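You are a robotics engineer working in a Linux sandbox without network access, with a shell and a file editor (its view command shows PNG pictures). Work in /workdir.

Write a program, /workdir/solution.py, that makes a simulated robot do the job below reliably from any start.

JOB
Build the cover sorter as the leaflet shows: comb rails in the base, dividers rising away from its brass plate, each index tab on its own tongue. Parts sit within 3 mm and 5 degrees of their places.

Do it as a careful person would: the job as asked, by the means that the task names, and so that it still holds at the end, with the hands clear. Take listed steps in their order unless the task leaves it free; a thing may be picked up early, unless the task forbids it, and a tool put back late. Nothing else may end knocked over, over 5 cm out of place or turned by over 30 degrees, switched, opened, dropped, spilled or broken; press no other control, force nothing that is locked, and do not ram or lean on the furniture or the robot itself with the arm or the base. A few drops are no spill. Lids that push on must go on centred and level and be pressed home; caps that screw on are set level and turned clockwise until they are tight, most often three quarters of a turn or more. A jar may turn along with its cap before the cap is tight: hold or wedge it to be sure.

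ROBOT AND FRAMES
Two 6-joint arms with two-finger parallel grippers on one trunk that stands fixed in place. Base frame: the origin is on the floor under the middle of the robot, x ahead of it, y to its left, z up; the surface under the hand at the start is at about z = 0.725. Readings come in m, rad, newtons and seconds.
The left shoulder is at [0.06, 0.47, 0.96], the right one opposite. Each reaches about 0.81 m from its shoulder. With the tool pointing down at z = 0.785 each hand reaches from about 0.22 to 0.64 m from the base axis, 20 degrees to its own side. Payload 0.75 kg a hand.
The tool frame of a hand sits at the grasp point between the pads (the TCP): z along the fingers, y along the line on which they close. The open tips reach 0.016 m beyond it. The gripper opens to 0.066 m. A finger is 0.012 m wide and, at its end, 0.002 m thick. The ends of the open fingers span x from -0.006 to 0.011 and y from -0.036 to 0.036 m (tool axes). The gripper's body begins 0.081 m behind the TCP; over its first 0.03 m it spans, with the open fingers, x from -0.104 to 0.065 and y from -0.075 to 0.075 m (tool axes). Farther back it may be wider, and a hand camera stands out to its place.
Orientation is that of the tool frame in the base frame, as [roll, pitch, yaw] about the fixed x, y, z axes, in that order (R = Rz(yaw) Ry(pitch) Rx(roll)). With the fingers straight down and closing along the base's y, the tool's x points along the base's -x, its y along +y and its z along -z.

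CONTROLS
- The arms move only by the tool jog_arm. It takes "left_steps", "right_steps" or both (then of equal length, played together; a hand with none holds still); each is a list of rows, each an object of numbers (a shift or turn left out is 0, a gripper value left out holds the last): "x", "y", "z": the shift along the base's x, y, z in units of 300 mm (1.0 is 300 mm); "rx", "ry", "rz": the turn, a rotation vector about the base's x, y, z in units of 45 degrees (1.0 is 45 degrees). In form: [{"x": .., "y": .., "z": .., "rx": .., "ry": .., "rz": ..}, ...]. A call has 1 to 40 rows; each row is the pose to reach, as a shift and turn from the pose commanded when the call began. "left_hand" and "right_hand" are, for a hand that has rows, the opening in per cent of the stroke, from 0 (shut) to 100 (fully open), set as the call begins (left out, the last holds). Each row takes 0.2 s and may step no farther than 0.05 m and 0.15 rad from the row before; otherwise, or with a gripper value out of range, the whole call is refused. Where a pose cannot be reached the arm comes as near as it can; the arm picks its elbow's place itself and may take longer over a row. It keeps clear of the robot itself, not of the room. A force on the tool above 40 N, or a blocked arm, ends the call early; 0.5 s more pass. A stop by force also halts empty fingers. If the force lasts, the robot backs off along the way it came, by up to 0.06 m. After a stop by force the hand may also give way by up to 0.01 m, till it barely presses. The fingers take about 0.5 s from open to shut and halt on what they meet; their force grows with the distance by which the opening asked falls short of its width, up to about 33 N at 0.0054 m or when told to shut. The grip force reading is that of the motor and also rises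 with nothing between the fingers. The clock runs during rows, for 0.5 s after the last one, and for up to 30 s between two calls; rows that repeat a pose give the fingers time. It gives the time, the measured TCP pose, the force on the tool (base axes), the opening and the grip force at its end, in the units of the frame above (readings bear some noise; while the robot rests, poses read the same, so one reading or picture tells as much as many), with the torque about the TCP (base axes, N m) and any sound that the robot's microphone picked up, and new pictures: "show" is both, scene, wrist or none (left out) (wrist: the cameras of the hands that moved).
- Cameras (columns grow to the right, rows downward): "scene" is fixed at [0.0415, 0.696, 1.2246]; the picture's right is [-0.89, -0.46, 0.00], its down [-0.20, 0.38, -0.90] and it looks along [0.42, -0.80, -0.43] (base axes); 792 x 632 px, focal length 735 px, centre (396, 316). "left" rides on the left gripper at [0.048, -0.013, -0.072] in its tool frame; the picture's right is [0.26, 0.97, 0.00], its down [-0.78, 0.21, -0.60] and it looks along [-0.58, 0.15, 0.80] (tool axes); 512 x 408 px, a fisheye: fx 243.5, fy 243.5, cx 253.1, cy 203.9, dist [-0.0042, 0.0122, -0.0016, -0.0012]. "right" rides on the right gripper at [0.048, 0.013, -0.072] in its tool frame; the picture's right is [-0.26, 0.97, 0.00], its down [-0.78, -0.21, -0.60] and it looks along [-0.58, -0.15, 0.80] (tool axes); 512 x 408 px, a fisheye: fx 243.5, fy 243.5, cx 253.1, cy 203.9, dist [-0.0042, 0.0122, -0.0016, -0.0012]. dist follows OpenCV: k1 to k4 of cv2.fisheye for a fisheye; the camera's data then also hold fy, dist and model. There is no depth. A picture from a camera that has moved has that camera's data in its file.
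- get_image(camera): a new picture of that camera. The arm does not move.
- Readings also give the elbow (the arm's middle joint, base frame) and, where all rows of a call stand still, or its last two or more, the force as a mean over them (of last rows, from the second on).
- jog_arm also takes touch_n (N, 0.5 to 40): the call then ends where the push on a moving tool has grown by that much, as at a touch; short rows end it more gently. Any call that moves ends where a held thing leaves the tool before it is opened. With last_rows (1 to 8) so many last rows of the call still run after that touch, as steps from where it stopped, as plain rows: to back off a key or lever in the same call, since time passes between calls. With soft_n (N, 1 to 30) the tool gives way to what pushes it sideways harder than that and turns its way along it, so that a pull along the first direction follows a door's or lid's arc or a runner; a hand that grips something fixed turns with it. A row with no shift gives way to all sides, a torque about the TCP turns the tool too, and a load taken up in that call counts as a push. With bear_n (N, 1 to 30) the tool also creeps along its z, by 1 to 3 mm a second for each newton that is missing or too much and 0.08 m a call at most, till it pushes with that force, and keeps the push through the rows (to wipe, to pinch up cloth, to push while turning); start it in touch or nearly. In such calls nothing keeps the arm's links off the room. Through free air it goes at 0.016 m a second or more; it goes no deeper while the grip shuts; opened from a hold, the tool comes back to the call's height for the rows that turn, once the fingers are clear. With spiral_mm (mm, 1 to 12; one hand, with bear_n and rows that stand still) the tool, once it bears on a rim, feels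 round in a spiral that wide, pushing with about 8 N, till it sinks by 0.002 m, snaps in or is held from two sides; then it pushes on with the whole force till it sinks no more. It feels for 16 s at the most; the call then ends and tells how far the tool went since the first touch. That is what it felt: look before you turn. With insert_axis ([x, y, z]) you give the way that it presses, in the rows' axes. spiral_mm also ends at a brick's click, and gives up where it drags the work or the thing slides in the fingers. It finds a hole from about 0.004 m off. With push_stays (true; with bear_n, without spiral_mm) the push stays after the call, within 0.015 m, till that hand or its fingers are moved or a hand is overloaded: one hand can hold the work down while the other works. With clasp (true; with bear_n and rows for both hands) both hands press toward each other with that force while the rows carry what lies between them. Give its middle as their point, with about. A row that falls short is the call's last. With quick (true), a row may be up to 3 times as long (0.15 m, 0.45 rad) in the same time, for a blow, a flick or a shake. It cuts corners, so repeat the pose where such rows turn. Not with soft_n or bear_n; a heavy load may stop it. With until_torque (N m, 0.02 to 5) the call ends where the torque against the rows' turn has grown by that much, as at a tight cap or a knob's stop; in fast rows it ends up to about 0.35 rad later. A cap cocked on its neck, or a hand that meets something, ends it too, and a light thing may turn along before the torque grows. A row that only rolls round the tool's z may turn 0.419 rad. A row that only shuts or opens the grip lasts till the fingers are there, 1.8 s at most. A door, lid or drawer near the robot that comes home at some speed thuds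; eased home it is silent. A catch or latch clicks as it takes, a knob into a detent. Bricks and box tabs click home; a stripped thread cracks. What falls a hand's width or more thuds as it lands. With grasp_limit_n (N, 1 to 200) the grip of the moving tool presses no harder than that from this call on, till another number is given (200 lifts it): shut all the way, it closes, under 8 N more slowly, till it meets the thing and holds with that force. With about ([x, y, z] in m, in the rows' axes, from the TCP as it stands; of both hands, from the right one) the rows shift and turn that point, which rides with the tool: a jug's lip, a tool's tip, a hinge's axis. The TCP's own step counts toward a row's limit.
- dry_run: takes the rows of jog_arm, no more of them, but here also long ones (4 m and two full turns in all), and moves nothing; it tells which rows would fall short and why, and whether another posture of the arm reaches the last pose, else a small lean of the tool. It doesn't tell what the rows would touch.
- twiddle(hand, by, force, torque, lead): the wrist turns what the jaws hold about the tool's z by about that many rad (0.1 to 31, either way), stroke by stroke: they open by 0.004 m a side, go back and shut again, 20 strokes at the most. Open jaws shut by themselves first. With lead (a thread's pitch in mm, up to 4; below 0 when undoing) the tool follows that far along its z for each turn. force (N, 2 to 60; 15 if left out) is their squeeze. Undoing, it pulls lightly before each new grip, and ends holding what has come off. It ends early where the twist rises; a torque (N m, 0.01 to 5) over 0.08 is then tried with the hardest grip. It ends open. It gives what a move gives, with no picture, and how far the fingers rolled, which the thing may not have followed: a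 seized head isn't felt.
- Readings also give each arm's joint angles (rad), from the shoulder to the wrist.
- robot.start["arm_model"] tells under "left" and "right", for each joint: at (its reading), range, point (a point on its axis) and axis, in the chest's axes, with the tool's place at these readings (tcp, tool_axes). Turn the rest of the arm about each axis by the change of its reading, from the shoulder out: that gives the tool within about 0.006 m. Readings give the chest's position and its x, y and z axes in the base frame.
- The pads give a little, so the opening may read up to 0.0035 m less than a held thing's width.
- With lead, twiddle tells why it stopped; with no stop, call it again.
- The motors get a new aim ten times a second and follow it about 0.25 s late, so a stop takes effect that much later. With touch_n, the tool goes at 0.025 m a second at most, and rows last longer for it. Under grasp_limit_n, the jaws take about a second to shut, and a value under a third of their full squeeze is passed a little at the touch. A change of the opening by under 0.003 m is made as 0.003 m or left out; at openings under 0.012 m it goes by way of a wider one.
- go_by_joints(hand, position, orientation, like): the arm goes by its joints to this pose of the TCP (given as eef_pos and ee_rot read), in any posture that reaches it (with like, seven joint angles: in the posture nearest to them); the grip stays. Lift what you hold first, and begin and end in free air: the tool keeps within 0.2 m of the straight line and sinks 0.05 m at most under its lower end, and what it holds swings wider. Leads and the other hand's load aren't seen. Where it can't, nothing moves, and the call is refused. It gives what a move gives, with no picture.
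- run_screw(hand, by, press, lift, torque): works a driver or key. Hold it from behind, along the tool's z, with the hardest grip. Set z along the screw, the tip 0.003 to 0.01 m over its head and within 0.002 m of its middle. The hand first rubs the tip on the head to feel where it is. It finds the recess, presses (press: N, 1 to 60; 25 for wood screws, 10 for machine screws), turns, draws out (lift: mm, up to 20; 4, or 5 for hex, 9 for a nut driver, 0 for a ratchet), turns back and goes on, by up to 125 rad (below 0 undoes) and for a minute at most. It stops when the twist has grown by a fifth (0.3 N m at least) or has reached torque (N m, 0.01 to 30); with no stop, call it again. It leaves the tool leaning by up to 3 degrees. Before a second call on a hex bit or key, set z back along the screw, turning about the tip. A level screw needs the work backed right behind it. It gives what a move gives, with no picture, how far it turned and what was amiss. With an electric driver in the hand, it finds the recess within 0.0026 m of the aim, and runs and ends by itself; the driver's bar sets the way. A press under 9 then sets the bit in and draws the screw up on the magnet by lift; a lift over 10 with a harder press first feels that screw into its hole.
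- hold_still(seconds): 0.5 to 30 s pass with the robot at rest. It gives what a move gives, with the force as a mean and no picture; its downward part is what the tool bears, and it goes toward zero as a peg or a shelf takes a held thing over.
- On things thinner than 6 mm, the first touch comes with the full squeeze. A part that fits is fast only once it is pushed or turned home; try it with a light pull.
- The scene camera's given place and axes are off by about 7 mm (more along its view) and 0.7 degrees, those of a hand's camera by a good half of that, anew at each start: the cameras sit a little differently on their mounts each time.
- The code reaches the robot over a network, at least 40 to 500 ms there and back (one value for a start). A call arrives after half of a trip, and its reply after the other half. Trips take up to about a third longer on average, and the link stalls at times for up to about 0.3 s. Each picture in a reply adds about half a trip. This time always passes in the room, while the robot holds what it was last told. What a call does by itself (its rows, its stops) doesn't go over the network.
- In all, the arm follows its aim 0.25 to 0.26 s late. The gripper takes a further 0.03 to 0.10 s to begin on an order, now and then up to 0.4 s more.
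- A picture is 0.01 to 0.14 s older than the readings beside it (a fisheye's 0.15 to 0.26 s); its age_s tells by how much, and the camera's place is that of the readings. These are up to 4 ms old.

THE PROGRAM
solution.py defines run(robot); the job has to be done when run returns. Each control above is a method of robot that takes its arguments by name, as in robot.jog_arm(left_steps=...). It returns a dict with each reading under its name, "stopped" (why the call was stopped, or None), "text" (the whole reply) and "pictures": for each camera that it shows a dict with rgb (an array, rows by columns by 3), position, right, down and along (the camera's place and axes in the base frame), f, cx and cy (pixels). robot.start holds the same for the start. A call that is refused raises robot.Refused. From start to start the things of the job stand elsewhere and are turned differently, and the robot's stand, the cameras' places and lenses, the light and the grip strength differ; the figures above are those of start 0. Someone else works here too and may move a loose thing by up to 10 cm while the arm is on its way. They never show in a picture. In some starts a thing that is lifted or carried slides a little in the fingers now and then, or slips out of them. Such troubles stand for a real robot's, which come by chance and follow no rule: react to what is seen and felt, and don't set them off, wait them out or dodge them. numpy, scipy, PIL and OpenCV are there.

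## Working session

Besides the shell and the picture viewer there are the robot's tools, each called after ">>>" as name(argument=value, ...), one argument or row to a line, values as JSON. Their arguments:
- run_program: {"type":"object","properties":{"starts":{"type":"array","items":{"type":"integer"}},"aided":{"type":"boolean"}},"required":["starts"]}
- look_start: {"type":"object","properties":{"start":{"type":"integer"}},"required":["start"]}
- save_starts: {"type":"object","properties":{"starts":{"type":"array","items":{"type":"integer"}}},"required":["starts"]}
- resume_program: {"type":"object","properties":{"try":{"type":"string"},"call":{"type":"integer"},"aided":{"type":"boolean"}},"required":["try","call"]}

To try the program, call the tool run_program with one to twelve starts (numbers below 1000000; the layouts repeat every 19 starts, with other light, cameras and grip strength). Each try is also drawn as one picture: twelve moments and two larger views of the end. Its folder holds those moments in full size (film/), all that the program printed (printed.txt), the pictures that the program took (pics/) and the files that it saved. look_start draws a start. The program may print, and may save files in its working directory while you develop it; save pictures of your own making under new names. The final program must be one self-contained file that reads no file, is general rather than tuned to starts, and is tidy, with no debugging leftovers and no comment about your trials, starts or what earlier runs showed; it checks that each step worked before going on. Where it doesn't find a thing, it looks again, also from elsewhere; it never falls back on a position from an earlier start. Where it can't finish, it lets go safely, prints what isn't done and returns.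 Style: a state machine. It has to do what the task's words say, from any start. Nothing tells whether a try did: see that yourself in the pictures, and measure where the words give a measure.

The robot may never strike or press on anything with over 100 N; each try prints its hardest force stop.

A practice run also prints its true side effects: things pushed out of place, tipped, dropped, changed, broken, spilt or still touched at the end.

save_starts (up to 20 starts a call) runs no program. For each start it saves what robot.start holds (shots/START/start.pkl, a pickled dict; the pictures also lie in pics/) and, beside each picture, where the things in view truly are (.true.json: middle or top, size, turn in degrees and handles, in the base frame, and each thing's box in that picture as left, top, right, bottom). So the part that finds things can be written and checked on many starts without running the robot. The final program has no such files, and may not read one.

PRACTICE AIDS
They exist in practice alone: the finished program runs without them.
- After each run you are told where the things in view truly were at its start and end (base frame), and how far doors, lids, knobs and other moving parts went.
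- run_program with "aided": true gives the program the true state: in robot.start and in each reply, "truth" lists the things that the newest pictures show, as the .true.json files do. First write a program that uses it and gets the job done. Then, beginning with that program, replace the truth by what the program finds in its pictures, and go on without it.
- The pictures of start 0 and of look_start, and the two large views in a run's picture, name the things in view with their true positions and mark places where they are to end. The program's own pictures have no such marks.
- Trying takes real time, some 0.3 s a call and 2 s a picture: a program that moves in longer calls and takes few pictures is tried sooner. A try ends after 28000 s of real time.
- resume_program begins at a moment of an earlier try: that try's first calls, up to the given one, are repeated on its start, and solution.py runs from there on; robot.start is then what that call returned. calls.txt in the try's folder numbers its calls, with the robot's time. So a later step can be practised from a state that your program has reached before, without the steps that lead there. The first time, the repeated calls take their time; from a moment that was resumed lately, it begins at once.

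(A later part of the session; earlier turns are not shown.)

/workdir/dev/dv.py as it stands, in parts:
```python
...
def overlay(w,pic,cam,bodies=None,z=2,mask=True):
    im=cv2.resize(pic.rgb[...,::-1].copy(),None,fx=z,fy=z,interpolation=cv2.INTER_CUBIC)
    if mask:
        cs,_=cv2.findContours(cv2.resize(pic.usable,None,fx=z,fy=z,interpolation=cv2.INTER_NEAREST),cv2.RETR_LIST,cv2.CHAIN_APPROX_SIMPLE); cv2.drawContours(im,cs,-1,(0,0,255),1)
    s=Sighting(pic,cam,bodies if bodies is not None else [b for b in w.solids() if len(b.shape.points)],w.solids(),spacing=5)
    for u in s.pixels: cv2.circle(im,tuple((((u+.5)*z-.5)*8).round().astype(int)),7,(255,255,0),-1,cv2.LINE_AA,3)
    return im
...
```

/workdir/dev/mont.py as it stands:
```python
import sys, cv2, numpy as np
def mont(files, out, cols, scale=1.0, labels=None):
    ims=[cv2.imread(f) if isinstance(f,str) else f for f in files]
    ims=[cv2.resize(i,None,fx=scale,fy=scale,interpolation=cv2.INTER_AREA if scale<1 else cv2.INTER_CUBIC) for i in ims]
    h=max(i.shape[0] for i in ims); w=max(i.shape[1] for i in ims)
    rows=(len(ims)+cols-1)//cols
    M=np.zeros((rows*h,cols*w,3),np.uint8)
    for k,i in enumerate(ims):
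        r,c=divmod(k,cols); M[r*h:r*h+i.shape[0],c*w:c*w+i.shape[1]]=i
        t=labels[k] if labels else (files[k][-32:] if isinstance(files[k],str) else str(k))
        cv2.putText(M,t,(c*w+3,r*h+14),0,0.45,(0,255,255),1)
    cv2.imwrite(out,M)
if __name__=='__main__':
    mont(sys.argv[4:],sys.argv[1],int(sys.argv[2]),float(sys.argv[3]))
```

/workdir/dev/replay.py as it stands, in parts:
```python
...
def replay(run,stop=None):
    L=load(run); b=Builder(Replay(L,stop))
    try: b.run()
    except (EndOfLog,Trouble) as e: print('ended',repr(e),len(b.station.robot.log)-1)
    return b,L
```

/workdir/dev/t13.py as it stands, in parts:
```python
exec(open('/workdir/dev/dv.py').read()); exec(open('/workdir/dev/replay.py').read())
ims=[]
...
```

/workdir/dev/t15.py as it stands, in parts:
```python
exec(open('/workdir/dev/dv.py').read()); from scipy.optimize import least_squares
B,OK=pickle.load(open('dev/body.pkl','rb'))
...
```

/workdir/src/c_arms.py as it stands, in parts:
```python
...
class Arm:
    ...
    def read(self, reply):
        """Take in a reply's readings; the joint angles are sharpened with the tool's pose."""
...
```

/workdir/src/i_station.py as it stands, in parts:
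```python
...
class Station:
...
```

```bash
cd /workdir && cat src/f_finding.py && cat dev/dv.py dev/replay.py dev/ed.py && ls runs | tail -30
```

```text
# --------------------------------------------------------------------------------------
# Finding things: templates are slid and turned over a grid that covers the table
# --------------------------------------------------------------------------------------
CELL = 0.003
GRID = np.dstack(np.meshgrid(np.arange(0.12, 0.84, CELL), np.arange(-0.57, 0.63, CELL), indexing="ij"))


def grid_at(height):
    return np.dstack([GRID, np.full(GRID.shape[:2], TABLE_Z + height)])


def grid_lookup(values, points):
    cells = np.rint((points[..., :2] - GRID[0, 0]) / CELL).astype(int)
    return values[np.clip(cells[..., 0], 0, len(GRID) - 1), np.clip(cells[..., 1], 0, GRID.shape[1] - 1)]


class Template:
    """Points on the top edges of a thing that stands on the table, and groups of points of known colour."""

    def __init__(self, placed_shapes, spacing, probes, blur):
        edges = []
        for shape, local in placed_shapes:
            on_top = (shape.normals_a[:, 2] > 0.9) & (shape.strides >= spacing)
            on_top &= shape.points[:, 2] > shape.bounds[1, 2] - 0.011
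            edges.append(np.c_[transform(local, shape.points[on_top]), shape.directions[on_top] @ local[:3, :3].T])
        edges = np.concatenate(edges)
        self.edges = [(edge[:3], np.arctan2(edge[4], edge[3])) for edge in edges]
        self.probes, self.blur = probes, blur


class Overview:
    """Some pictures, laid over the grid at any height."""

    UNSEEN = 0.3

    def __init__(self, pictures, hiders=()):
        self.pictures, self.hiders = pictures, hiders
        self.views, self.maps = {}, {}

    def _views(self, height):
        if height not in self.views:
            points = grid_at(height)
            self.views[height] = []
            for picture in self.pictures:
                pixels, seen = picture.view(points, self.hiders)
                along_x, along_y = np.gradient(pixels, axis=(0, 1))
                sharpness = np.abs(along_x[..., 0] * along_y[..., 1] - along_x[..., 1] * along_y[..., 0])
                seen &= sharpness > 0.8
                self.views[height].append((picture, seen, pixels[seen], along_x[seen], along_y[seen], sharpness[seen]))
        return self.views[height]

    def map(self, height, kind, blur=None):
        """How well each cell fits a colour, or an edge that runs in one of eight directions."""
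        key = (round(height, 3), kind, blur)
        if key not in self.maps:
            total, weight = np.full(GRID.shape[:2], 0.01 * self.UNSEEN), np.full(GRID.shape[:2], 0.01)
            for picture, seen, pixels, along_x, along_y, sharpness in self._views(key[0]):
                if blur is None:
                    fit = picture.likeness(kind, pixels)
                else:
                    tangents = np.cos(kind * np.pi / 8) * along_x + np.sin(kind * np.pi / 8) * along_y
                    fit = np.exp(-0.5 * (picture.edge_distance(pixels, tangents[:, ::-1] * (-1, 1)) / blur) ** 2)
                total[seen] += sharpness * fit
                weight[seen] += sharpness
            self.maps[key] = (total / weight).astype(np.float32)
        return self.maps[key]

    def match(self, template, yaws, count):
        """The best few places of a template, each with its score from 0 to 1."""
        rows, columns = GRID.shape[:2]
        scores = np.zeros((len(yaws), rows, columns), np.float32)
        for score, yaw in zip(scores, yaws):
            turn = rotation(EZ * yaw)
            edges = [(point, self.map(point[2], int(np.rint((angle + yaw) * 8 / np.pi)) % 8, template.blur))
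                     for point, angle in template.edges]
            colours = [[(point, self.map(point[2], colour)) for point in points] for colour, points in template.probes.items()]
            score += 1
            for group in [edges] + colours:
                total = np.zeros_like(score)
                for point, values in group:
                    i, j = np.rint((turn @ point)[:2] / CELL).astype(int)
                    total[max(0, -i):rows - max(0, i), max(0, -j):columns - max(0, j)] += \
                        values[max(0, i):rows - max(0, -i), max(0, j):columns - max(0, -j)]
                score *= total / len(group)
        found = []
        for _ in range(count):
            k, i, j = np.unravel_index(scores.argmax(), scores.shape)
            found.append((scores[k, i, j] ** (1 / (1 + len(template.probes))), upright(*GRID[i, j], TABLE_Z, yaws[k])))
            scores[np.abs(wrap(yaws - yaws[k])) < 0.3, max(0, i - 4):i + 5, max(0, j - 4):j + 5] = 0
        return found


def base_template(shape):
    inside = [(x, y, BASE_SIZE[2]) for x in (-0.07, 0, 0.07) for y in (-0.09, 0, 0.09)]
    return Template([(shape, np.eye(4))], 0.016, {"walnut": inside}, 3.0)


def rack_template(rack, parts, colour):
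    """A rack with its parts, which have the given colour."""
    tops = [transform(local, (x, 0, shape.boxes[0, 1, 2])) for shape, local in parts for x in (np.arange(6) - 2.5) * SLOT_PITCH]
    return Template([(rack, np.eye(4))] + parts, 0.016, {colour: tops}, 3.0)


def tab_template(shape, colour):
    top = [(x, 0, TAB_SIZE[2]) for x in (-0.012, -0.006, 0, 0.006, 0.012)]
    around = [(0.03 * np.cos(angle), 0.022 * np.sin(angle), 0) for angle in np.arange(8) * np.pi / 4]
    return Template([(shape, np.eye(4))], 0.004, {colour: top, "table": around}, 1.5)


class Tabletop:
    """What pictures tell of the table apart from the kit: its front edge, free room and clutter."""

    def __init__(self, pictures, solids):
        points = grid_at(0.0)
        bare, seen = np.zeros(GRID.shape[:2]), np.zeros(GRID.shape[:2])
        for picture in pictures:
            pixels, in_view = picture.view(points, solids)
            in_view &= np.linalg.norm(points - picture.eye[:3, 3], axis=2) < 0.62
            plain = picture.lookup(picture.edge_distances().min(axis=0), pixels) > 2.5
            bare += in_view & plain & (picture.likeness("table", pixels) > 0.35)
            seen += in_view
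        bare, seen = bare > 0.4 * seen, seen > 0
        self.edge = GRID[np.argmax(bare.sum(axis=1) > 0.5 * bare.sum(axis=1).max()), 0, 0] - 2 * CELL
        under_kit = np.any([body.shape.distance(transform(inverse(body.pose()), points), 0.02) < 0.02
                            for body in solids], axis=0)
        on_table = GRID[..., 0] > self.edge + 0.01
        clutter = (seen & on_table & ~bare & ~under_kit).astype(np.uint8)
        clutter = cv2.morphologyEx(clutter, cv2.MORPH_OPEN, np.ones((4, 4), np.uint8))
        inside = CELL * cv2.distanceTransform(cv2.morphologyEx(clutter, cv2.MORPH_CLOSE, np.ones((9, 9), np.uint8)), cv2.DIST_L2, 3)
        heights = cv2.dilate(np.where(inside > 0, np.minimum(0.02 + 2 * inside, 0.28), 0), np.ones((5, 5), np.uint8))
        behind_tall_things = np.maximum.accumulate(heights * (heights > 0.1), axis=0)
        self.heights = TABLE_Z + np.maximum(heights, behind_tall_things)
        free = on_table & (seen | under_kit) & (clutter == 0)
        self.room = CELL * cv2.distanceTransform(free.astype(np.uint8), cv2.DIST_L2, 3)
# dev helpers: load src, build a world from truth, overlays
import glob, pickle, json, sys, time
for _f in sorted(glob.glob('/workdir/src/*.py')): exec(compile(open(_f).read(),_f,'exec'))
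sys.path.insert(0,'/workdir/dev')
from mont import mont
np.set_printoptions(precision=4,suppress=True,linewidth=190)
def load(run):
    L=pickle.load(open(glob.glob(f'/workdir/runs/{run}*')[0]+'/log.pkl','rb')); return L
def overlay(w,pic,cam,bodies=None,z=2,mask=True):
    im=cv2.resize(pic.rgb[...,::-1].copy(),None,fx=z,fy=z,interpolation=cv2.INTER_CUBIC)
    if mask:
        cs,_=cv2.findContours(cv2.resize(pic.usable,None,fx=z,fy=z,interpolation=cv2.INTER_NEAREST),cv2.RETR_LIST,cv2.CHAIN_APPROX_SIMPLE); cv2.drawContours(im,cs,-1,(0,0,255),1)
    s=Sighting(pic,cam,bodies if bodies is not None else [b for b in w.solids() if len(b.shape.points)],w.solids(),spacing=5)
    for u in s.pixels: cv2.circle(im,tuple((((u+.5)*z-.5)*8).round().astype(int)),7,(255,255,0),-1,cv2.LINE_AA,3)
    return im
def rectify(pic,Tc,M,xr,yr,res):
    xs=np.arange(xr[0],xr[1],res); ys=np.arange(yr[1],yr[0],-res)
    P=xs[None,:,None]*EX+ys[:,None,None]*EY
    U=pic.project(transform(inverse(Tc)@M,P)).astype(np.float32)
    return cv2.remap(np.ascontiguousarray(pic.rgb[...,::-1]),U[...,0],U[...,1],cv2.INTER_CUBIC)
def rep(r): return ' '.join(f'{b.name}:{a:.2f}/{n}' for b,(a,n) in r.items() if n>=12)
def true_things(seed):
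    T={}
    for c in ['scene','left','right']:
        for t in json.load(open(f'/workdir/shots/{seed%19}/pics/000_{c}.true.json'))['things']: T[(t['name'],tuple(t['centre']))]=t
    return list(T.values())
def tpose(t): return upright(t['centre'][0],t['centre'][1],t['foot_top_z'][0],np.radians(t['yaw']))
def truth_world(start,seed,racks=True):
    arms={h:Arm(h,start) for h in('left','right')}; w=World(arms); T=true_things(seed); B={}
    for h,H in w.hands.items():
        H.camera=w.add(h+'cam',None,inverse(arms[h].forward(arms[h].joints))@Picture(start['pictures'][h]).given_pose,H,MOUNT_SPREAD)
        f=w.add('fingers',finger_shape(H.arm.opening),np.eye(4),H,[2e-4]*3+[1e-3]*3); f.present=False; w.fr=w.observe(Picture(start['pictures'][h]),H.camera,[f])
    B['base']=w.add('base',base_shape(),tpose([t for t in T if 'base' in t['name']][0]),None,on_table(.0005,.006))
    R=[tpose(t) for t in T if 'rail' in t['name']]; c=(R[0][:3,3]+R[1][:3,3])/2
    B['rrack']=w.add('rrack',block_shape(RAIL_RACK_SIZE),upright(c[0],c[1],TABLE_Z,yaw_of(R[0])),None,on_table(.0005,.006))
    for k,s in enumerate((-1,1)): B[f'rail{k}']=w.add(f'rail{k}',rail_shape(),pose((0,s*RAIL_RACK_PITCH/2,RACK_FLOOR)),B['rrack'],(.001,.001,.0002,.005,.001,.003))
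    D=[tpose(t) for t in T if 'divider' in t['name']]; c=np.mean([d[:3,3] for d in D],0)
    B['drack']=w.add('drack',block_shape(DIVIDER_RACK_SIZE),upright(c[0],c[1],TABLE_Z,yaw_of(D[0])),None,on_table(.0005,.006))
    for k,r in enumerate(RACK_ORDER): B[f'd{r}']=w.add(f'd{r}',divider_shape(r),pose((0,(k-3)*DIVIDER_RACK_PITCH,RACK_FLOOR)),B['drack'],(.001,.001,.0002,.005,.001,.003))
    for t in T:
        if 'tab' in t['name']: n=t['name'].split()[0]; B[n]=w.add(n,block_shape(TAB_SIZE),tpose(t),None,on_table(.0005,.006))
    for b in B.values(): b.present=True
    return arms,w,B
# offline replay of a logged run with the current sources: exec after dv.py
class EndOfLog(Exception): pass
class Replay:
    class Refused(Exception): pass
    def __init__(s,L,stop=None): s.L=L; s.start=L[0][2]; s.log=[L[0]]; s.stop=stop or len(L)
    def __getattr__(s,name):
        def call(**k):
            if len(s.log)>=s.stop: raise EndOfLog()
            e=s.L[len(s.log)]
            if e[0]!=name or ('show' in e[1])!=('show' in k): raise EndOfLog('diverged at %d: %s vs %s'%(len(s.log),e[0],name))
            s.log.append(e)
            if 'refused' in e[2]: raise s.Refused(e[2]['refused'])
            return e[2]
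        return call
def replay(run,stop=None):
    L=load(run); b=Builder(Replay(L,stop))
    try: b.run()
    except (EndOfLog,Trouble) as e: print('ended',repr(e),len(b.station.robot.log)-1)
    return b,L
def sub(p,a,b):
    p='/workdir/src/'+p if '/' not in p else p
    s=open(p).read(); assert s.count(a)>=1,(p,a); open(p,'w').write(s.replace(a,b))
def between_(p,a,b,new):
    p='/workdir/src/'+p if '/' not in p else p
    s=open(p).read(); i=s.index(a); j=s.index(b,i) if b else len(s); open(p,'w').write(s[:i]+new+s[j:])
004_start0
005_start0
006_start0
007_start0
007_start5
008_start1
008_start10
008_start11
008_start13
008_start14
008_start16
008_start17
008_start18
008_start3
008_start5
008_start7
008_start9
009_start0
010_start0
011_start1
011_start4
011_start6
011_start7
012_start0
013_start1
013_start10
013_start11
013_start3
013_start4
013_start9
```

```bash
cd /workdir && tail -n 75 runs/013_start3/trace.txt | cut -c1-190
```

```text
295 590    bring  [-1.5 0.0 23.0] got [4.4 -0.4 32.4 28.8] rot [-9.0 20.4 -1.7]
296 591    bring  [-1.5 0.0 23.0] got [4.0 -0.1 32.2 28.8] rot [-8.2 19.2 -1.9]
297 593    bring  [-1.5 0.0 23.0] got [3.9 -0.5 32.0 28.5] rot [-9.8 19.9 0.4]
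298 594    steady [-1.5 0.0 28.0] got [3.3 -0.2 31.5 29.2] rot [-5.1 12.7 -1.6]
299 596    steady [-1.5 0.0 24.0] got [2.1 -0.2 30.9 29.4] rot [-3.9 8.2 -2.9]
300 598    bring  [-0.0 0.0 24.0] got [2.2 -0.1 31.0 29.4] rot [-2.5 9.2 -2.2]
301 599       fit base:100/26 d6:31/86 d7:51/89
301 599       fit d6:42/82
301 599       fit d6:91/78
301 599    look ->  [1.8 -2.6 36.0 35.3] yaw 1.3 sd [14.5 0.4 0.6 2.8 16.2 4.1]
302 601    bring  [1.5 -0.0 23.0] got [3.0 -5.8 36.1 33.7] rot [-15.4 13.8 4.7]
303 603    bring  [1.5 -0.0 23.0] got [3.6 -4.7 35.8 32.8] rot [-13.2 16.9 1.6]
304 604    bring  [1.5 -0.0 23.0] got [3.7 -4.2 35.4 32.5] rot [-12.6 16.6 5.1]
305 606    bring  [1.5 -0.0 23.0] got [4.1 -4.0 35.2 32.3] rot [-12.6 16.3 3.9]
306 607    bring  [1.5 -0.0 23.0] got [4.4 -3.8 35.3 32.1] rot [-14.2 18.1 -0.3]
307 609    bring  [1.5 -0.0 23.0] got [4.4 -2.8 34.9 32.1] rot [-10.1 15.9 3.5]
308 610    steady [1.5 -0.0 30.9] got [4.4 -2.9 33.9 32.2] rot [-7.4 9.6 1.5]
309 612    steady [1.5 -0.0 26.9] got [4.5 -3.0 32.8 31.1] rot [-8.5 9.5 1.1]
310 613    bring  [-0.0 -0.0 24.0] got [5.3 -3.5 31.2 28.2] rot [-14.6 17.1 1.7]
311 614       fit base:100/25 d6:34/75 d7:53/73
311 614       fit d6:77/78
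311 614    look ->  [4.4 -4.1 28.9 28.9] yaw 1.9 sd [14.8 0.3 0.6 2.8 16.3 3.9]
312 616    bring  [-0.0 0.0 23.0] got [5.3 -3.0 30.6 27.4] rot [-15.5 18.0 0.5]
313 618    bring  [-0.0 0.0 23.0] got [4.7 -2.0 30.5 27.5] rot [-10.0 17.1 0.1]
314 619    bring  [-0.0 0.0 23.0] got [4.5 -2.1 30.2 27.4] rot [-9.9 16.3 -0.0]
315 620    bring  [-0.0 0.0 23.0] got [4.3 -2.9 30.4 27.5] rot [-11.6 16.5 0.6]
316 622    bring  [-0.0 0.0 23.0] got [4.4 -3.0 30.5 27.4] rot [-12.1 17.6 0.9]
317 623    bring  [-0.0 0.0 23.0] got [4.2 -2.6 30.5 27.4] rot [-10.3 17.1 0.9]
318 624    steady [-0.0 0.0 26.5] got [3.8 -2.0 30.2 27.6] rot [-8.3 15.0 1.2]
319 626    bring  [-0.0 0.0 24.0] got [3.8 -1.9 30.1 27.5] rot [-8.5 14.8 -0.6]
320 627       fit base:100/25 d6:38/78 d7:51/72
320 627       fit d6:34/78
320 627       fit d6:89/80
320 627    look ->  [3.1 -4.6 27.5 28.5] yaw 2.6 sd [16.6 0.3 0.5 2.8 14.6 4.2]
321 629    bring  [-0.5 0.0 23.0] got [4.3 -5.0 29.5 26.7] rot [-13.0 16.1 3.7]
322 630    bring  [-0.5 0.0 23.0] got [4.4 -4.0 29.8 26.5] rot [-12.7 18.7 -0.7]
323 631    bring  [-0.5 0.0 23.0] got [4.4 -4.1 29.8 26.5] rot [-12.0 18.5 3.4]
324 633    bring  [-0.5 0.0 23.0] got [4.3 -3.8 29.5 26.7] rot [-15.2 16.3 -0.4]
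325 634    bring  [-0.5 0.0 23.0] got [4.2 -3.7 29.6 26.5] rot [-12.7 17.4 1.8]
326 635    bring  [-0.5 0.0 23.0] got [4.2 -3.6 29.6 26.5] rot [-12.1 17.8 2.1]
327 637    steady [-0.5 0.0 25.6] got [4.0 -3.1 29.7 26.6] rot [-11.9 17.4 1.3]
328 638    bring  [-0.0 0.0 24.0] got [4.1 -3.0 29.7 26.6] rot [-12.0 17.4 1.0]
329 639       fit base:100/25 d6:33/78 d7:49/72
329 639       fit d6:62/76
329 639       fit d6:86/81
329 639    look ->  [4.2 -4.3 28.1 27.5] yaw 3.5 sd [18.5 0.5 0.7 3.0 13.4 4.4]
330 641    bring  [0.5 0.0 23.0] got [4.8 -3.7 29.4 26.8] rot [-12.8 14.5 2.3]
331 642    bring  [0.5 0.0 23.0] got [4.7 -3.6 29.6 26.7] rot [-11.1 16.4 1.9]
332 644    bring  [0.5 0.0 23.0] got [4.8 -3.9 29.6 26.6] rot [-11.8 17.1 2.1]
333 645    bring  [0.5 0.0 23.0] got [4.8 -3.9 29.6 26.6] rot [-12.4 16.8 1.9]
334 647    bring  [0.5 0.0 23.0] got [4.7 -3.9 29.5 26.6] rot [-12.4 16.3 1.7]
335 648    bring  [0.5 0.0 23.0] got [4.9 -3.8 29.4 26.5] rot [-13.4 16.7 0.9]
336 650    steady [0.5 0.0 25.4] got [4.2 -2.7 29.0 26.8] rot [-11.3 12.5 -0.1]
337 651    bring  [-0.0 0.0 24.0] got [4.3 -3.1 29.1 26.6] rot [-13.2 14.6 -0.5]
338 652       fit base:100/24 d6:85/81 d7:49/73
338 652    look ->  [4.6 -3.3 28.7 27.8] yaw 0.1 sd [18.5 0.5 0.6 2.9 10.8 4.1]
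339 654    bring  [-1.0 0.0 23.0] got [4.9 -3.8 29.6 26.8] rot [-15.7 15.6 0.5]
340 655    bring  [-1.0 0.0 23.0] got [5.2 -3.9 30.0 26.4] rot [-13.2 20.2 1.0]
341 656    bring  [-1.0 0.0 23.0] got [4.9 -3.7 30.2 26.6] rot [-13.3 20.5 0.2]
342 658    bring  [-1.0 0.0 23.0] got [4.8 -3.8 30.2 26.6] rot [-13.3 20.5 0.3]
343 659    bring  [-1.0 0.0 23.0] got [5.0 -4.0 30.3 26.5] rot [-13.9 21.6 0.7]
344 660    bring  [-1.0 0.0 23.0] got [5.0 -4.1 30.2 26.3] rot [-15.0 22.2 0.7]
345 662    steady [-1.0 0.0 26.2] got [2.3 -1.6 28.8 26.7] rot [-6.3 11.8 -1.5]
346 664    steady [-1.0 0.0 22.2] got [1.9 -1.5 28.4 26.7] rot [-7.1 9.9 -0.6]
347 665    bring  [-0.0 0.0 24.0] got [2.0 -1.6 28.4 26.6] rot [-7.7 10.3 -0.5]
348 666       fit base:100/23 d6:82/79 d7:54/70
348 666    look ->  [1.2 -4.5 27.2 26.2] yaw 0.3 sd [18.5 0.3 0.4 2.9 9.7 3.8]
349 667    bring  [1.0 0.0 23.0] got [1.5 -5.3 26.9 25.5] rot [-12.2 8.1 1.5]
350 669    bring  [1.0 0.0 23.0] got [1.4 -5.2 27.1 25.6] rot [-13.0 8.4 1.4]
351 670    bring  [1.0 0.0 23.0] got [1.5 -5.3 27.1 25.5] rot [-13.5 9.0 1.5]
352 672    bring  [1.0 0.0 23.0] got [1.5 -5.1 27.0 25.5] rot [-12.8 8.9 1.5]
353 673    bring  [1.0 0.0 23.0] got [1.5 -5.0 27.1 25.6] rot [-11.6 8.9 1.8]
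354 674    bring  [1.0 0.0 23.0] got [1.5 -4.9 27.1 25.5] rot [-11.5 9.0 0.8]
355 676    steady [1.0 0.0 23.1] got [1.4 -4.9 27.1 25.6] rot [-10.1 8.4 4.1]
356 677    bring  [-0.0 0.0 24.0] got [1.5 -4.8 27.2 25.6] rot [-11.4 9.1 0.4]
```

```bash
cd /workdir && grep -n "divider 6" runs/013_start3/trace.txt; awk '/CHOOSE.*divider 6/{f=1} f{print}' runs/013_start3/trace.txt | head -50 | cut -c1-200; ls runs/013_start3 runs/013_start3/pics | head -30; cat dev/mont.py
```

```text
153:172 374 CHOOSE -> APPROACH divider 6 right grip 108 cost 2.3 home False goal [378.2 46.4 744.5] -89
207:213 444 CHOOSE -> APPROACH divider 6 left grip 143 cost 0.7 home True goal [350.4 46.3 744.8] 91
172 374 CHOOSE -> APPROACH divider 6 right grip 108 cost 2.3 home False goal [378.2 46.4 744.5] -89
174 383       fit base:81/100 drack:97/45 rail:89/139 d2:89/67 d3:86/94 d4:93/132 d5:81/76 d6:65/216 d7:80/10
174 383       fit d6:64/216
174 383       fit d6:64/216
176 387       fit base:86/104 drack:97/41 rail:86/123 d2:93/64 d3:85/93 d4:96/158 d5:71/68 d6:72/224
176 387       fit d6:72/224
176 387       fit d6:72/223
179 391 APPROACH -> GRASP tool off [-0.5 -0.7 0.8] [2.3 -1.0 2.1] w 19.4
180 393 GRASP -> LIFT tool off [-0.7 -0.0 0.8] [0.1 -2.9 0.1] w 4.2
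182 396       fit base:85/116 drack:91/35 rail:86/137 d2:91/61 d3:91/90 d4:98/111 d5:76/66 d6:69/185 d7:83/12
182 396       fit d6:73/180
182 396       fit d6:74/180
182 396 LIFT -> CARRY tool off [-0.8 0.1 0.7] [4.7 -3.0 -1.2] w 4.2
184 404       fit base:75/112 railR:30/13 drack:93/12 rail:90/12 rail:92/109 d2:89/48 d6:78/177 d7:95/131 red:75/36
184 404 CARRY -> SEAT tool off [-0.3 0.1 0.4] [4.1 -4.0 -1.4] w 4.2
185 406    bring  [-0.0 -0.0 48.0] got [-1.2 -0.7 44.9 45.7] rot [-3.2 -5.0 2.5]
186 407    bring  [-0.0 -0.0 48.0] got [-1.5 -0.6 43.5 44.7] rot [-0.0 -6.4 2.8]
187 408    bring  [-0.0 -0.0 48.0] got [-0.9 -0.7 45.3 46.1] rot [-0.1 -4.7 2.2]
188 409    bring  [-0.0 -0.0 48.0] got [0.2 0.8 48.2 48.1] rot [2.2 0.3 1.1]
189 410       fit base:69/113 railR:30/10 drack:100/13 rail:90/10 rail:91/116 d1:84/25 d2:93/44 d6:74/176 d7:94/137 red:78/37
189 410       fit d6:76/176
189 410       fit d6:76/180
189 410    look ->  [0.4 1.2 48.4 47.9] yaw 1.1 sd [0.6 0.2 0.5 2.0 6.1 1.3]
190 412    bring  [-0.0 0.0 43.0] got [-0.5 0.7 41.9 41.8] rot [-0.8 0.5 -2.5]
191 413    bring  [-0.0 0.0 43.0] got [-0.3 -0.4 42.4 43.1] rot [-1.6 -4.0 -2.1]
192 415    steady [-0.0 0.0 38.4] got [-0.8 -0.1 34.8 35.4] rot [0.8 -3.4 -1.6]
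193 416    steady [-0.0 0.0 34.4] got [-0.6 0.0 34.4 35.0] rot [1.2 -3.0 -1.8]
194 417    steady [-0.0 0.0 33.0] got [-1.3 -1.4 30.9 31.4] rot [-2.3 -3.2 5.6]
195 419    steady [-0.0 0.0 26.9] got [0.2 -0.6 27.2 27.0] rot [-2.7 1.1 2.1]
196 420    steady [-0.0 0.0 24.0] got [-0.3 0.8 23.8 24.3] rot [0.6 -3.1 -3.2]
197 421       fit base:96/114 drack:93/16 rail:91/11 rail:91/127 d1:71/36 d2:96/34 d6:72/171 d7:79/145 red:79/29
197 421       fit d6:73/174
197 421       fit d6:73/178
197 421    look ->  [-0.4 0.9 23.5 23.2] yaw -4.3 sd [0.6 0.2 0.5 1.9 6.3 1.2]
198 423    bring  [-0.0 0.0 23.0] got [0.3 0.7 21.9 22.4] rot [-0.5 -2.7 -0.9]
199 424    bring  [-0.0 0.0 23.0] got [-0.7 -0.7 19.3 20.0] rot [-2.8 -4.1 0.3]
200 425    bring  [-0.0 0.0 23.0] got [-0.1 -0.0 20.5 20.6] rot [0.8 -0.3 -0.9]
201 426    bring  [-0.0 0.0 23.0] got [0.3 -0.2 23.4 23.3] rot [0.5 0.3 0.9]
202 428    steady [-0.0 0.0 19.4] got [-1.3 -0.4 16.3 16.6] rot [-1.6 -1.2 3.1]
203 429    steady [-0.0 0.0 15.4] got [-1.4 0.1 13.0 13.7] rot [-2.0 -3.9 2.6]
204 430    steady [-0.0 0.0 13.0] got [-0.9 0.3 10.8 11.7] rot [1.5 -5.0 -4.4]
205 431    steady [-0.0 0.0 6.8] got [-1.3 -1.1 3.4 4.7] rot [-1.3 -7.8 2.6]
206 433    steady [-0.0 0.0 2.8] got [-0.1 -0.1 4.0 4.2] rot [-1.1 -1.4 2.9]
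207 434    steady [-0.0 0.0 -1.2] got [0.1 0.7 -0.4 -1.2] rot [-2.3 4.5 -1.4]
208 436    steady [-0.0 0.0 -3.0] got [-0.3 1.5 -0.7 -1.2] rot [-0.7 2.9 -4.2]
209 436       fit base:89/79 drack:100/17 rail:93/12 rail:97/167 d1:96/51 d2:90/20 d6:67/151 d7:84/123 red:90/20
209 436       fit d6:71/147
209 436       fit d6:71/149
209 436    look ->  [-1.1 1.5 -1.0 -3.4] yaw -4.9 sd [0.6 0.2 0.5 1.8 6.3 1.2]
209 436 SEAT -> RELEASE 
runs/013_start3:
calls.txt
error.txt
film
film.png
log.pkl
pics
printed.txt
solution.py
trace.txt

runs/013_start3/pics:
000_left.json
000_left.png
000_right.json
000_right.png
000_scene.json
000_scene.png
006_left.json
006_left.png
009_left.json
009_left.png
011_left.json
011_left.png
014_left.json
014_left.png
016_left.json
016_left.png
020_right.json
020_right.png
import sys, cv2, numpy as np
def mont(files, out, cols, scale=1.0, labels=None):
    ims=[cv2.imread(f) if isinstance(f,str) else f for f in files]
    ims=[cv2.resize(i,None,fx=scale,fy=scale,interpolation=cv2.INTER_AREA if scale<1 else cv2.INTER_CUBIC) for i in ims]
    h=max(i.shape[0] for i in ims); w=max(i.shape[1] for i in ims)
    rows=(len(ims)+cols-1)//cols
    M=np.zeros((rows*h,cols*w,3),np.uint8)
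    for k,i in enumerate(ims):
        r,c=divmod(k,cols); M[r*h:r*h+i.shape[0],c*w:c*w+i.shape[1]]=i
        t=labels[k] if labels else (files[k][-32:] if isinstance(files[k],str) else str(k))
        cv2.putText(M,t,(c*w+3,r*h+14),0,0.45,(0,255,255),1)
    cv2.imwrite(out,M)
if __name__=='__main__':
    mont(sys.argv[4:],sys.argv[1],int(sys.argv[2]),float(sys.argv[3]))
```

```bash
cd /workdir && sed -n 200,275p runs/013_start3/trace.txt | cut -c1-170; ls runs/013_start3/pics | grep png | tr '\n' ' '
```

```text
209 436       fit d6:71/149
209 436    look ->  [-1.1 1.5 -1.0 -3.4] yaw -4.9 sd [0.6 0.2 0.5 1.8 6.3 1.2]
209 436 SEAT -> RELEASE 
213 444       fit base:90/89 drack:91/29 rail:96/25 rail:94/135 d1:92/77 d2:90/67 d5:73/35 d6:63/216 d7:66/152 red:81/22
213 444       fit d6:63/218
213 444       fit d6:64/218
213 444 RELEASE -> CHOOSE rest [-0.1 0.0 0.1] [0.1 4.5 3141.1]
213 444 CHOOSE -> APPROACH divider 6 left grip 143 cost 0.7 home True goal [350.4 46.3 744.8] 91
216 459       fit base:89/77 drack:84/22 rail:86/23 rail:98/78 d3:87/96 d4:90/21 d5:91/102 d6:96/177 d7:65/105
218 462       fit base:92/72 drack:94/22 rail:85/20 rail:98/76 d3:86/95 d4:86/22 d5:92/99 d6:94/179 d7:89/87
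219 464 APPROACH -> GRASP tool off [0.5 -0.1 -0.8] [2.3 2.1 -2.4] w 19.4
220 466 GRASP -> LIFT tool off [0.3 -0.0 -0.4] [0.1 1.2 -0.0] w 4.2
222 470       fit base:93/92 rail:94/74 d6:99/115 d7:100/122
222 470 LIFT -> CARRY tool off [0.0 -0.3 -1.0] [0.2 4.4 -0.7] w 4.2
225 484       fit base:92/70 rail:84/13 d6:62/116 d7:100/90
225 484       fit d6:63/116
225 484       fit d6:72/105
225 484 CARRY -> SEAT tool off [-1.8 0.7 24.9] [-13.6 -1.3 1.0] w 4.2
226 487    bring  [-0.0 -0.0 48.0] got [-0.2 -1.4 48.0 48.4] rot [-6.3 -2.0 0.5]
227 488    bring  [-0.0 -0.0 48.0] got [-2.6 0.6 45.1 46.8] rot [2.0 -9.8 -0.1]
228 490    bring  [-0.0 -0.0 48.0] got [-1.2 0.0 45.7 46.5] rot [1.3 -4.5 0.5]
229 491    bring  [-0.0 -0.0 48.0] got [-0.5 -0.6 47.1 47.4] rot [-0.5 -1.8 0.7]
230 492       fit base:100/31 d6:71/100 d7:100/72
230 492       fit d6:72/100
230 492       fit d6:75/99
230 492    look ->  [-0.2 -1.4 50.6 50.6] yaw 1.1 sd [7.6 0.2 1.0 2.6 12.7 3.5]
231 494    bring  [-0.0 -0.0 43.0] got [-1.0 -1.1 43.8 43.9] rot [0.1 -1.0 -0.1]
232 495    bring  [-0.0 -0.0 43.0] got [-0.8 -0.6 42.6 42.8] rot [-0.5 -1.0 -1.4]
233 496    bring  [-0.0 -0.0 43.0] got [-0.5 -0.8 42.2 42.3] rot [-2.3 -0.8 -1.0]
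234 497    bring  [-0.0 -0.0 43.0] got [-0.6 -1.1 42.0 42.2] rot [-2.1 -0.9 0.6]
235 498    bring  [-0.0 -0.0 43.0] got [-0.8 -0.7 43.2 44.0] rot [0.1 -4.1 1.7]
236 499    bring  [-0.0 -0.0 43.0] got [0.3 -0.7 43.4 43.4] rot [-1.8 -0.5 -0.2]
237 501    steady [-0.0 -0.0 39.4] got [-0.5 -0.5 39.8 39.5] rot [-3.8 1.8 0.5]
238 502    steady [-0.0 -0.0 35.4] got [-1.6 0.0 34.7 35.5] rot [-0.2 -4.4 0.4]
239 504    steady [-0.0 -0.0 33.0] got [-1.0 -0.2 30.9 31.9] rot [0.9 -5.4 0.7]
240 505    steady [-0.0 -0.0 26.9] got [0.8 -0.0 29.3 28.3] rot [-0.7 5.8 -2.2]
241 507    steady [-0.0 -0.0 24.0] got [1.1 -0.3 29.5 28.2] rot [-1.2 7.2 -0.9]
242 508       fit base:100/26 d6:30/102 d7:50/108
242 508       fit d6:82/98
242 508    look ->  [1.0 -1.7 32.8 33.7] yaw -0.4 sd [8.2 0.3 0.7 2.4 15.5 3.5]
243 510    bring  [-0.0 -0.0 23.0] got [2.2 -4.2 34.0 32.3] rot [-13.2 9.9 -0.3]
244 511    bring  [-0.0 -0.0 23.0] got [2.8 -4.0 34.8 31.9] rot [-14.1 16.6 1.7]
245 513    bring  [-0.0 -0.0 23.0] got [2.7 -2.9 34.7 31.9] rot [-12.0 16.0 -2.2]
246 514    bring  [-0.0 -0.0 23.0] got [2.8 -3.7 34.7 31.7] rot [-12.9 16.7 0.9]
247 516    bring  [-0.0 -0.0 23.0] got [2.8 -3.5 34.6 31.7] rot [-12.5 16.4 1.8]
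248 518    bring  [-0.0 -0.0 23.0] got [2.8 -3.4 34.6 31.7] rot [-12.1 16.3 3.6]
249 519    steady [-0.0 -0.0 30.6] got [2.2 -3.2 33.4 32.3] rot [-5.4 6.5 2.5]
250 521    steady [-0.0 -0.0 26.6] got [2.8 -3.2 32.5 30.5] rot [-8.4 11.4 0.3]
251 522    bring  [-0.0 -0.0 24.0] got [2.8 -3.3 32.4 30.4] rot [-8.4 11.2 1.3]
252 523       fit base:100/26 d6:36/96 d7:52/106
252 523       fit d6:79/96
252 523    look ->  [3.0 -2.1 32.0 30.7] yaw 0.6 sd [8.8 0.3 0.8 2.5 18.2 3.6]
253 525    bring  [-0.5 -0.0 23.0] got [3.5 -2.7 32.9 30.1] rot [-9.4 16.0 0.1]
254 527    bring  [-0.5 -0.0 23.0] got [3.5 -3.2 32.9 30.2] rot [-11.6 14.9 3.7]
255 528    bring  [-0.5 -0.0 23.0] got [3.8 -3.1 33.1 30.1] rot [-11.7 17.1 2.8]
256 530    bring  [-0.5 -0.0 23.0] got [3.6 -2.1 32.9 30.2] rot [-8.8 15.7 2.7]
257 531    bring  [-0.5 -0.0 23.0] got [3.6 -2.3 32.8 30.0] rot [-10.6 15.8 1.4]
258 533    bring  [-0.5 -0.0 23.0] got [3.5 -2.2 32.8 30.0] rot [-10.1 16.1 0.7]
259 534    steady [-0.5 -0.0 28.8] got [3.0 -1.8 32.7 30.3] rot [-8.7 13.4 1.3]
260 536    bring  [-0.0 0.0 24.0] got [2.6 -1.9 32.3 30.3] rot [-8.7 11.4 3.1]
261 536       fit base:100/26 d6:82/96 d7:51/105
261 536    look ->  [2.5 -1.8 32.0 30.9] yaw 1.3 sd [8.8 0.2 0.6 2.4 14.1 3.2]
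262 538    bring  [0.5 0.0 23.0] got [3.0 -3.9 32.7 30.3] rot [-10.4 13.9 2.7]
263 540    bring  [0.5 0.0 23.0] got [3.3 -3.2 32.7 30.2] rot [-8.6 14.6 1.9]
264 542    bring  [0.5 0.0 23.0] got [3.4 -2.5 32.6 30.1] rot [-8.1 14.3 -0.4]
265 543    bring  [0.5 0.0 23.0] got [3.4 -3.2 32.6 30.1] rot [-10.9 14.4 2.8]
266 545    bring  [0.5 0.0 23.0] got [3.5 -2.0 32.7 30.2] rot [-10.0 13.9 0.2]
267 546    bring  [0.5 0.0 23.0] got [3.4 -1.6 32.7 30.3] rot [-9.2 13.1 -0.1]
268 548    steady [0.5 0.0 28.7] got [3.0 -1.8 31.6 30.8] rot [-3.8 4.5 -0.7]
269 549    steady [0.5 0.0 24.7] got [3.6 -3.6 31.7 29.9] rot [-8.9 10.7 2.4]
270 551    bring  [-0.0 0.0 24.0] got [3.6 -3.4 31.8 29.7] rot [-9.2 12.1 3.4]
271 552       fit base:100/26 d6:27/98 d7:51/104
271 552       fit d6:26/96
271 552       fit d6:83/91
271 552    look ->  [3.7 -2.3 34.6 34.0] yaw 0.2 sd [11.6 0.3 0.7 2.6 19.3 4.0]
272 554    bring  [-1.0 -0.0 23.0] got [4.7 -3.5 36.2 32.7] rot [-8.0 19.5 1.5]
000_left.png 000_right.png 000_scene.png 006_left.png 009_left.png 011_left.png 014_left.png 016_left.png 020_right.png 023_right.png 026_right.png 031_left.png 036_right.png 041_left.png 045_left.png 048_left.png 050_left.png 057_left.png 062_left.png 067_left.png 071_left.png 073_left.png 077_left.png 080_left.png 082_left.png 089_left.png 091_left.png 094_left.png 105_left.png 112_left.png 117_left.png 121_left.png 123_left.png 128_left.png 130_left.png 132_left.png 136_left.png 144_left.png 149_left.png 152_right.png 155_right.png 162_right.png 166_right.png 170_right.png 183_right.png 199_right.png 203_right.png 206_right.png 208_right.png 214_right.png 217_right.png 222_right.png 230_right.png 243_right.png 247_right.png 251_left.png 253_left.png 257_left.png 261_left.png 266_left.png 279_left.png 289_left.png 299_left.png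 309_left.png 320_left.png 330_left.png 341_left.png 351_left.png 361_left.png 370_left.png 379_left.png 390_left.png 
```

```bash
cd /workdir && cat > dev/rp.py <<'EOF'
# usage: python dev/rp.py RUN out.png call call ...   overlays of the estimate after each look at those calls (replay with current src)
import sys
exec(open('/workdir/dev/dv.py').read()); exec(open('/workdir/dev/replay.py').read())
run,out=sys.argv[1:3]; calls=[int(c) for c in sys.argv[3:]]
IMS=[];LAB=[]
_look=Station.look
def look(s,hand,*a,**k):
    try: shot=_look(s,hand,*a,**k)
    except Trouble: raise
    n=len(s.robot.log)-1
    if n in calls: IMS.append(overlay(s.world,shot.picture,hand.camera,z=2,mask=False)); LAB.append(str(n))
    return shot
Station.look=look
b,L=replay(run,max(calls)+1)
mont(IMS,out,2,0.8,LAB)
EOF
OMP_NUM_THREADS=1 timeout 550 python dev/rp.py 013_start3 /tmp/a.png 222 225 230 242
```

```text
ended EndOfLog() 242
```

View /tmp/a.png

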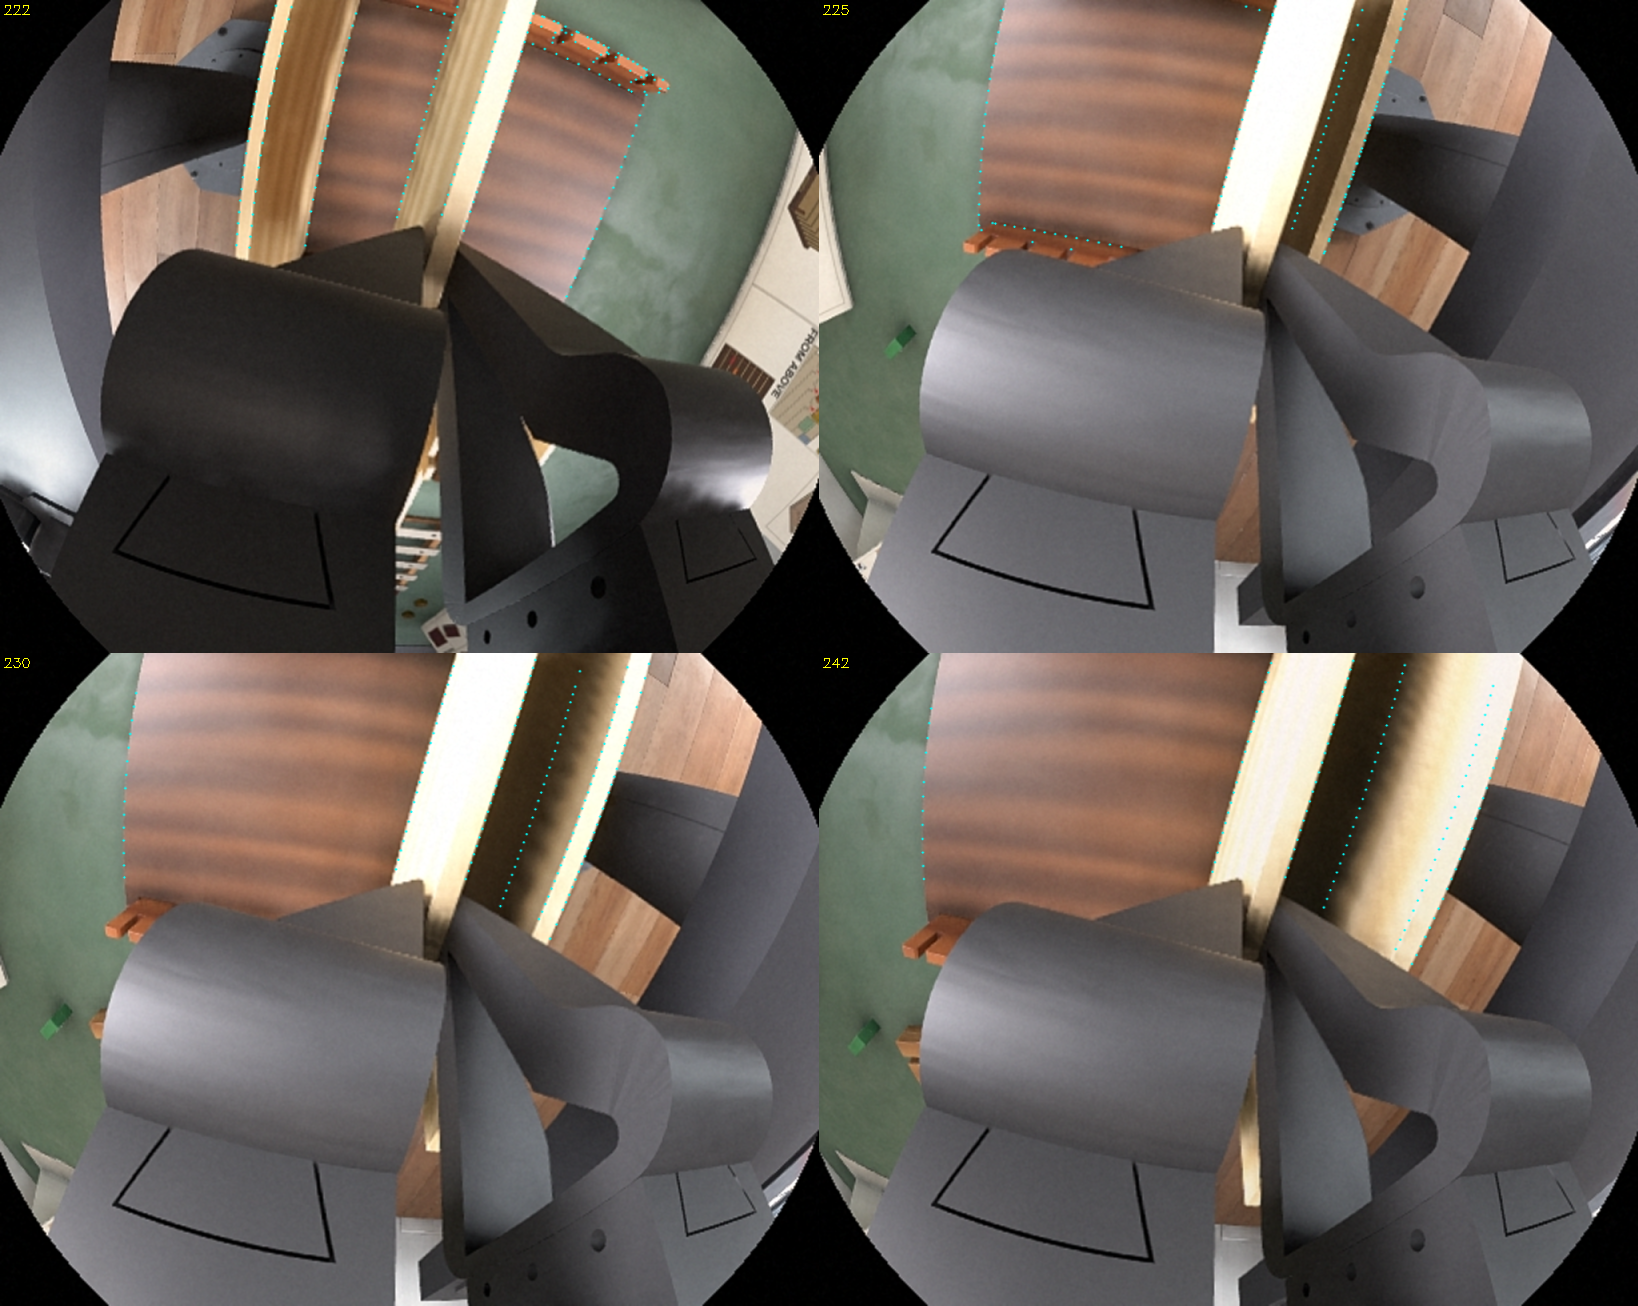

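```bash
cd /workdir && python dev/mont.py /tmp/a.png 2 1.0 runs/013_start3/pics/000_scene.png runs/013_start10/pics/000_scene.png && ls runs/013_start3/film; cat runs/013_start3/pics/000_scene.json
```

```text
00_0s.png
01_28s.png
02_78s.png
03_111s.png
04_150s.png
05_192s.png
06_227s.png
07_284s.png
08_359s.png
09_451s.png
10_562s.png
11_677s.png
{"position": [0.2641, -0.7256, 1.2104], "right": [0.9828, -0.1847, 0.0], "down": [-0.08, -0.4254, -0.9015], "along": [0.1665, 0.886, -0.4328], "f": 707.0, "cx": 396.0, "cy": 316.0, "age_s": 0.025}
```

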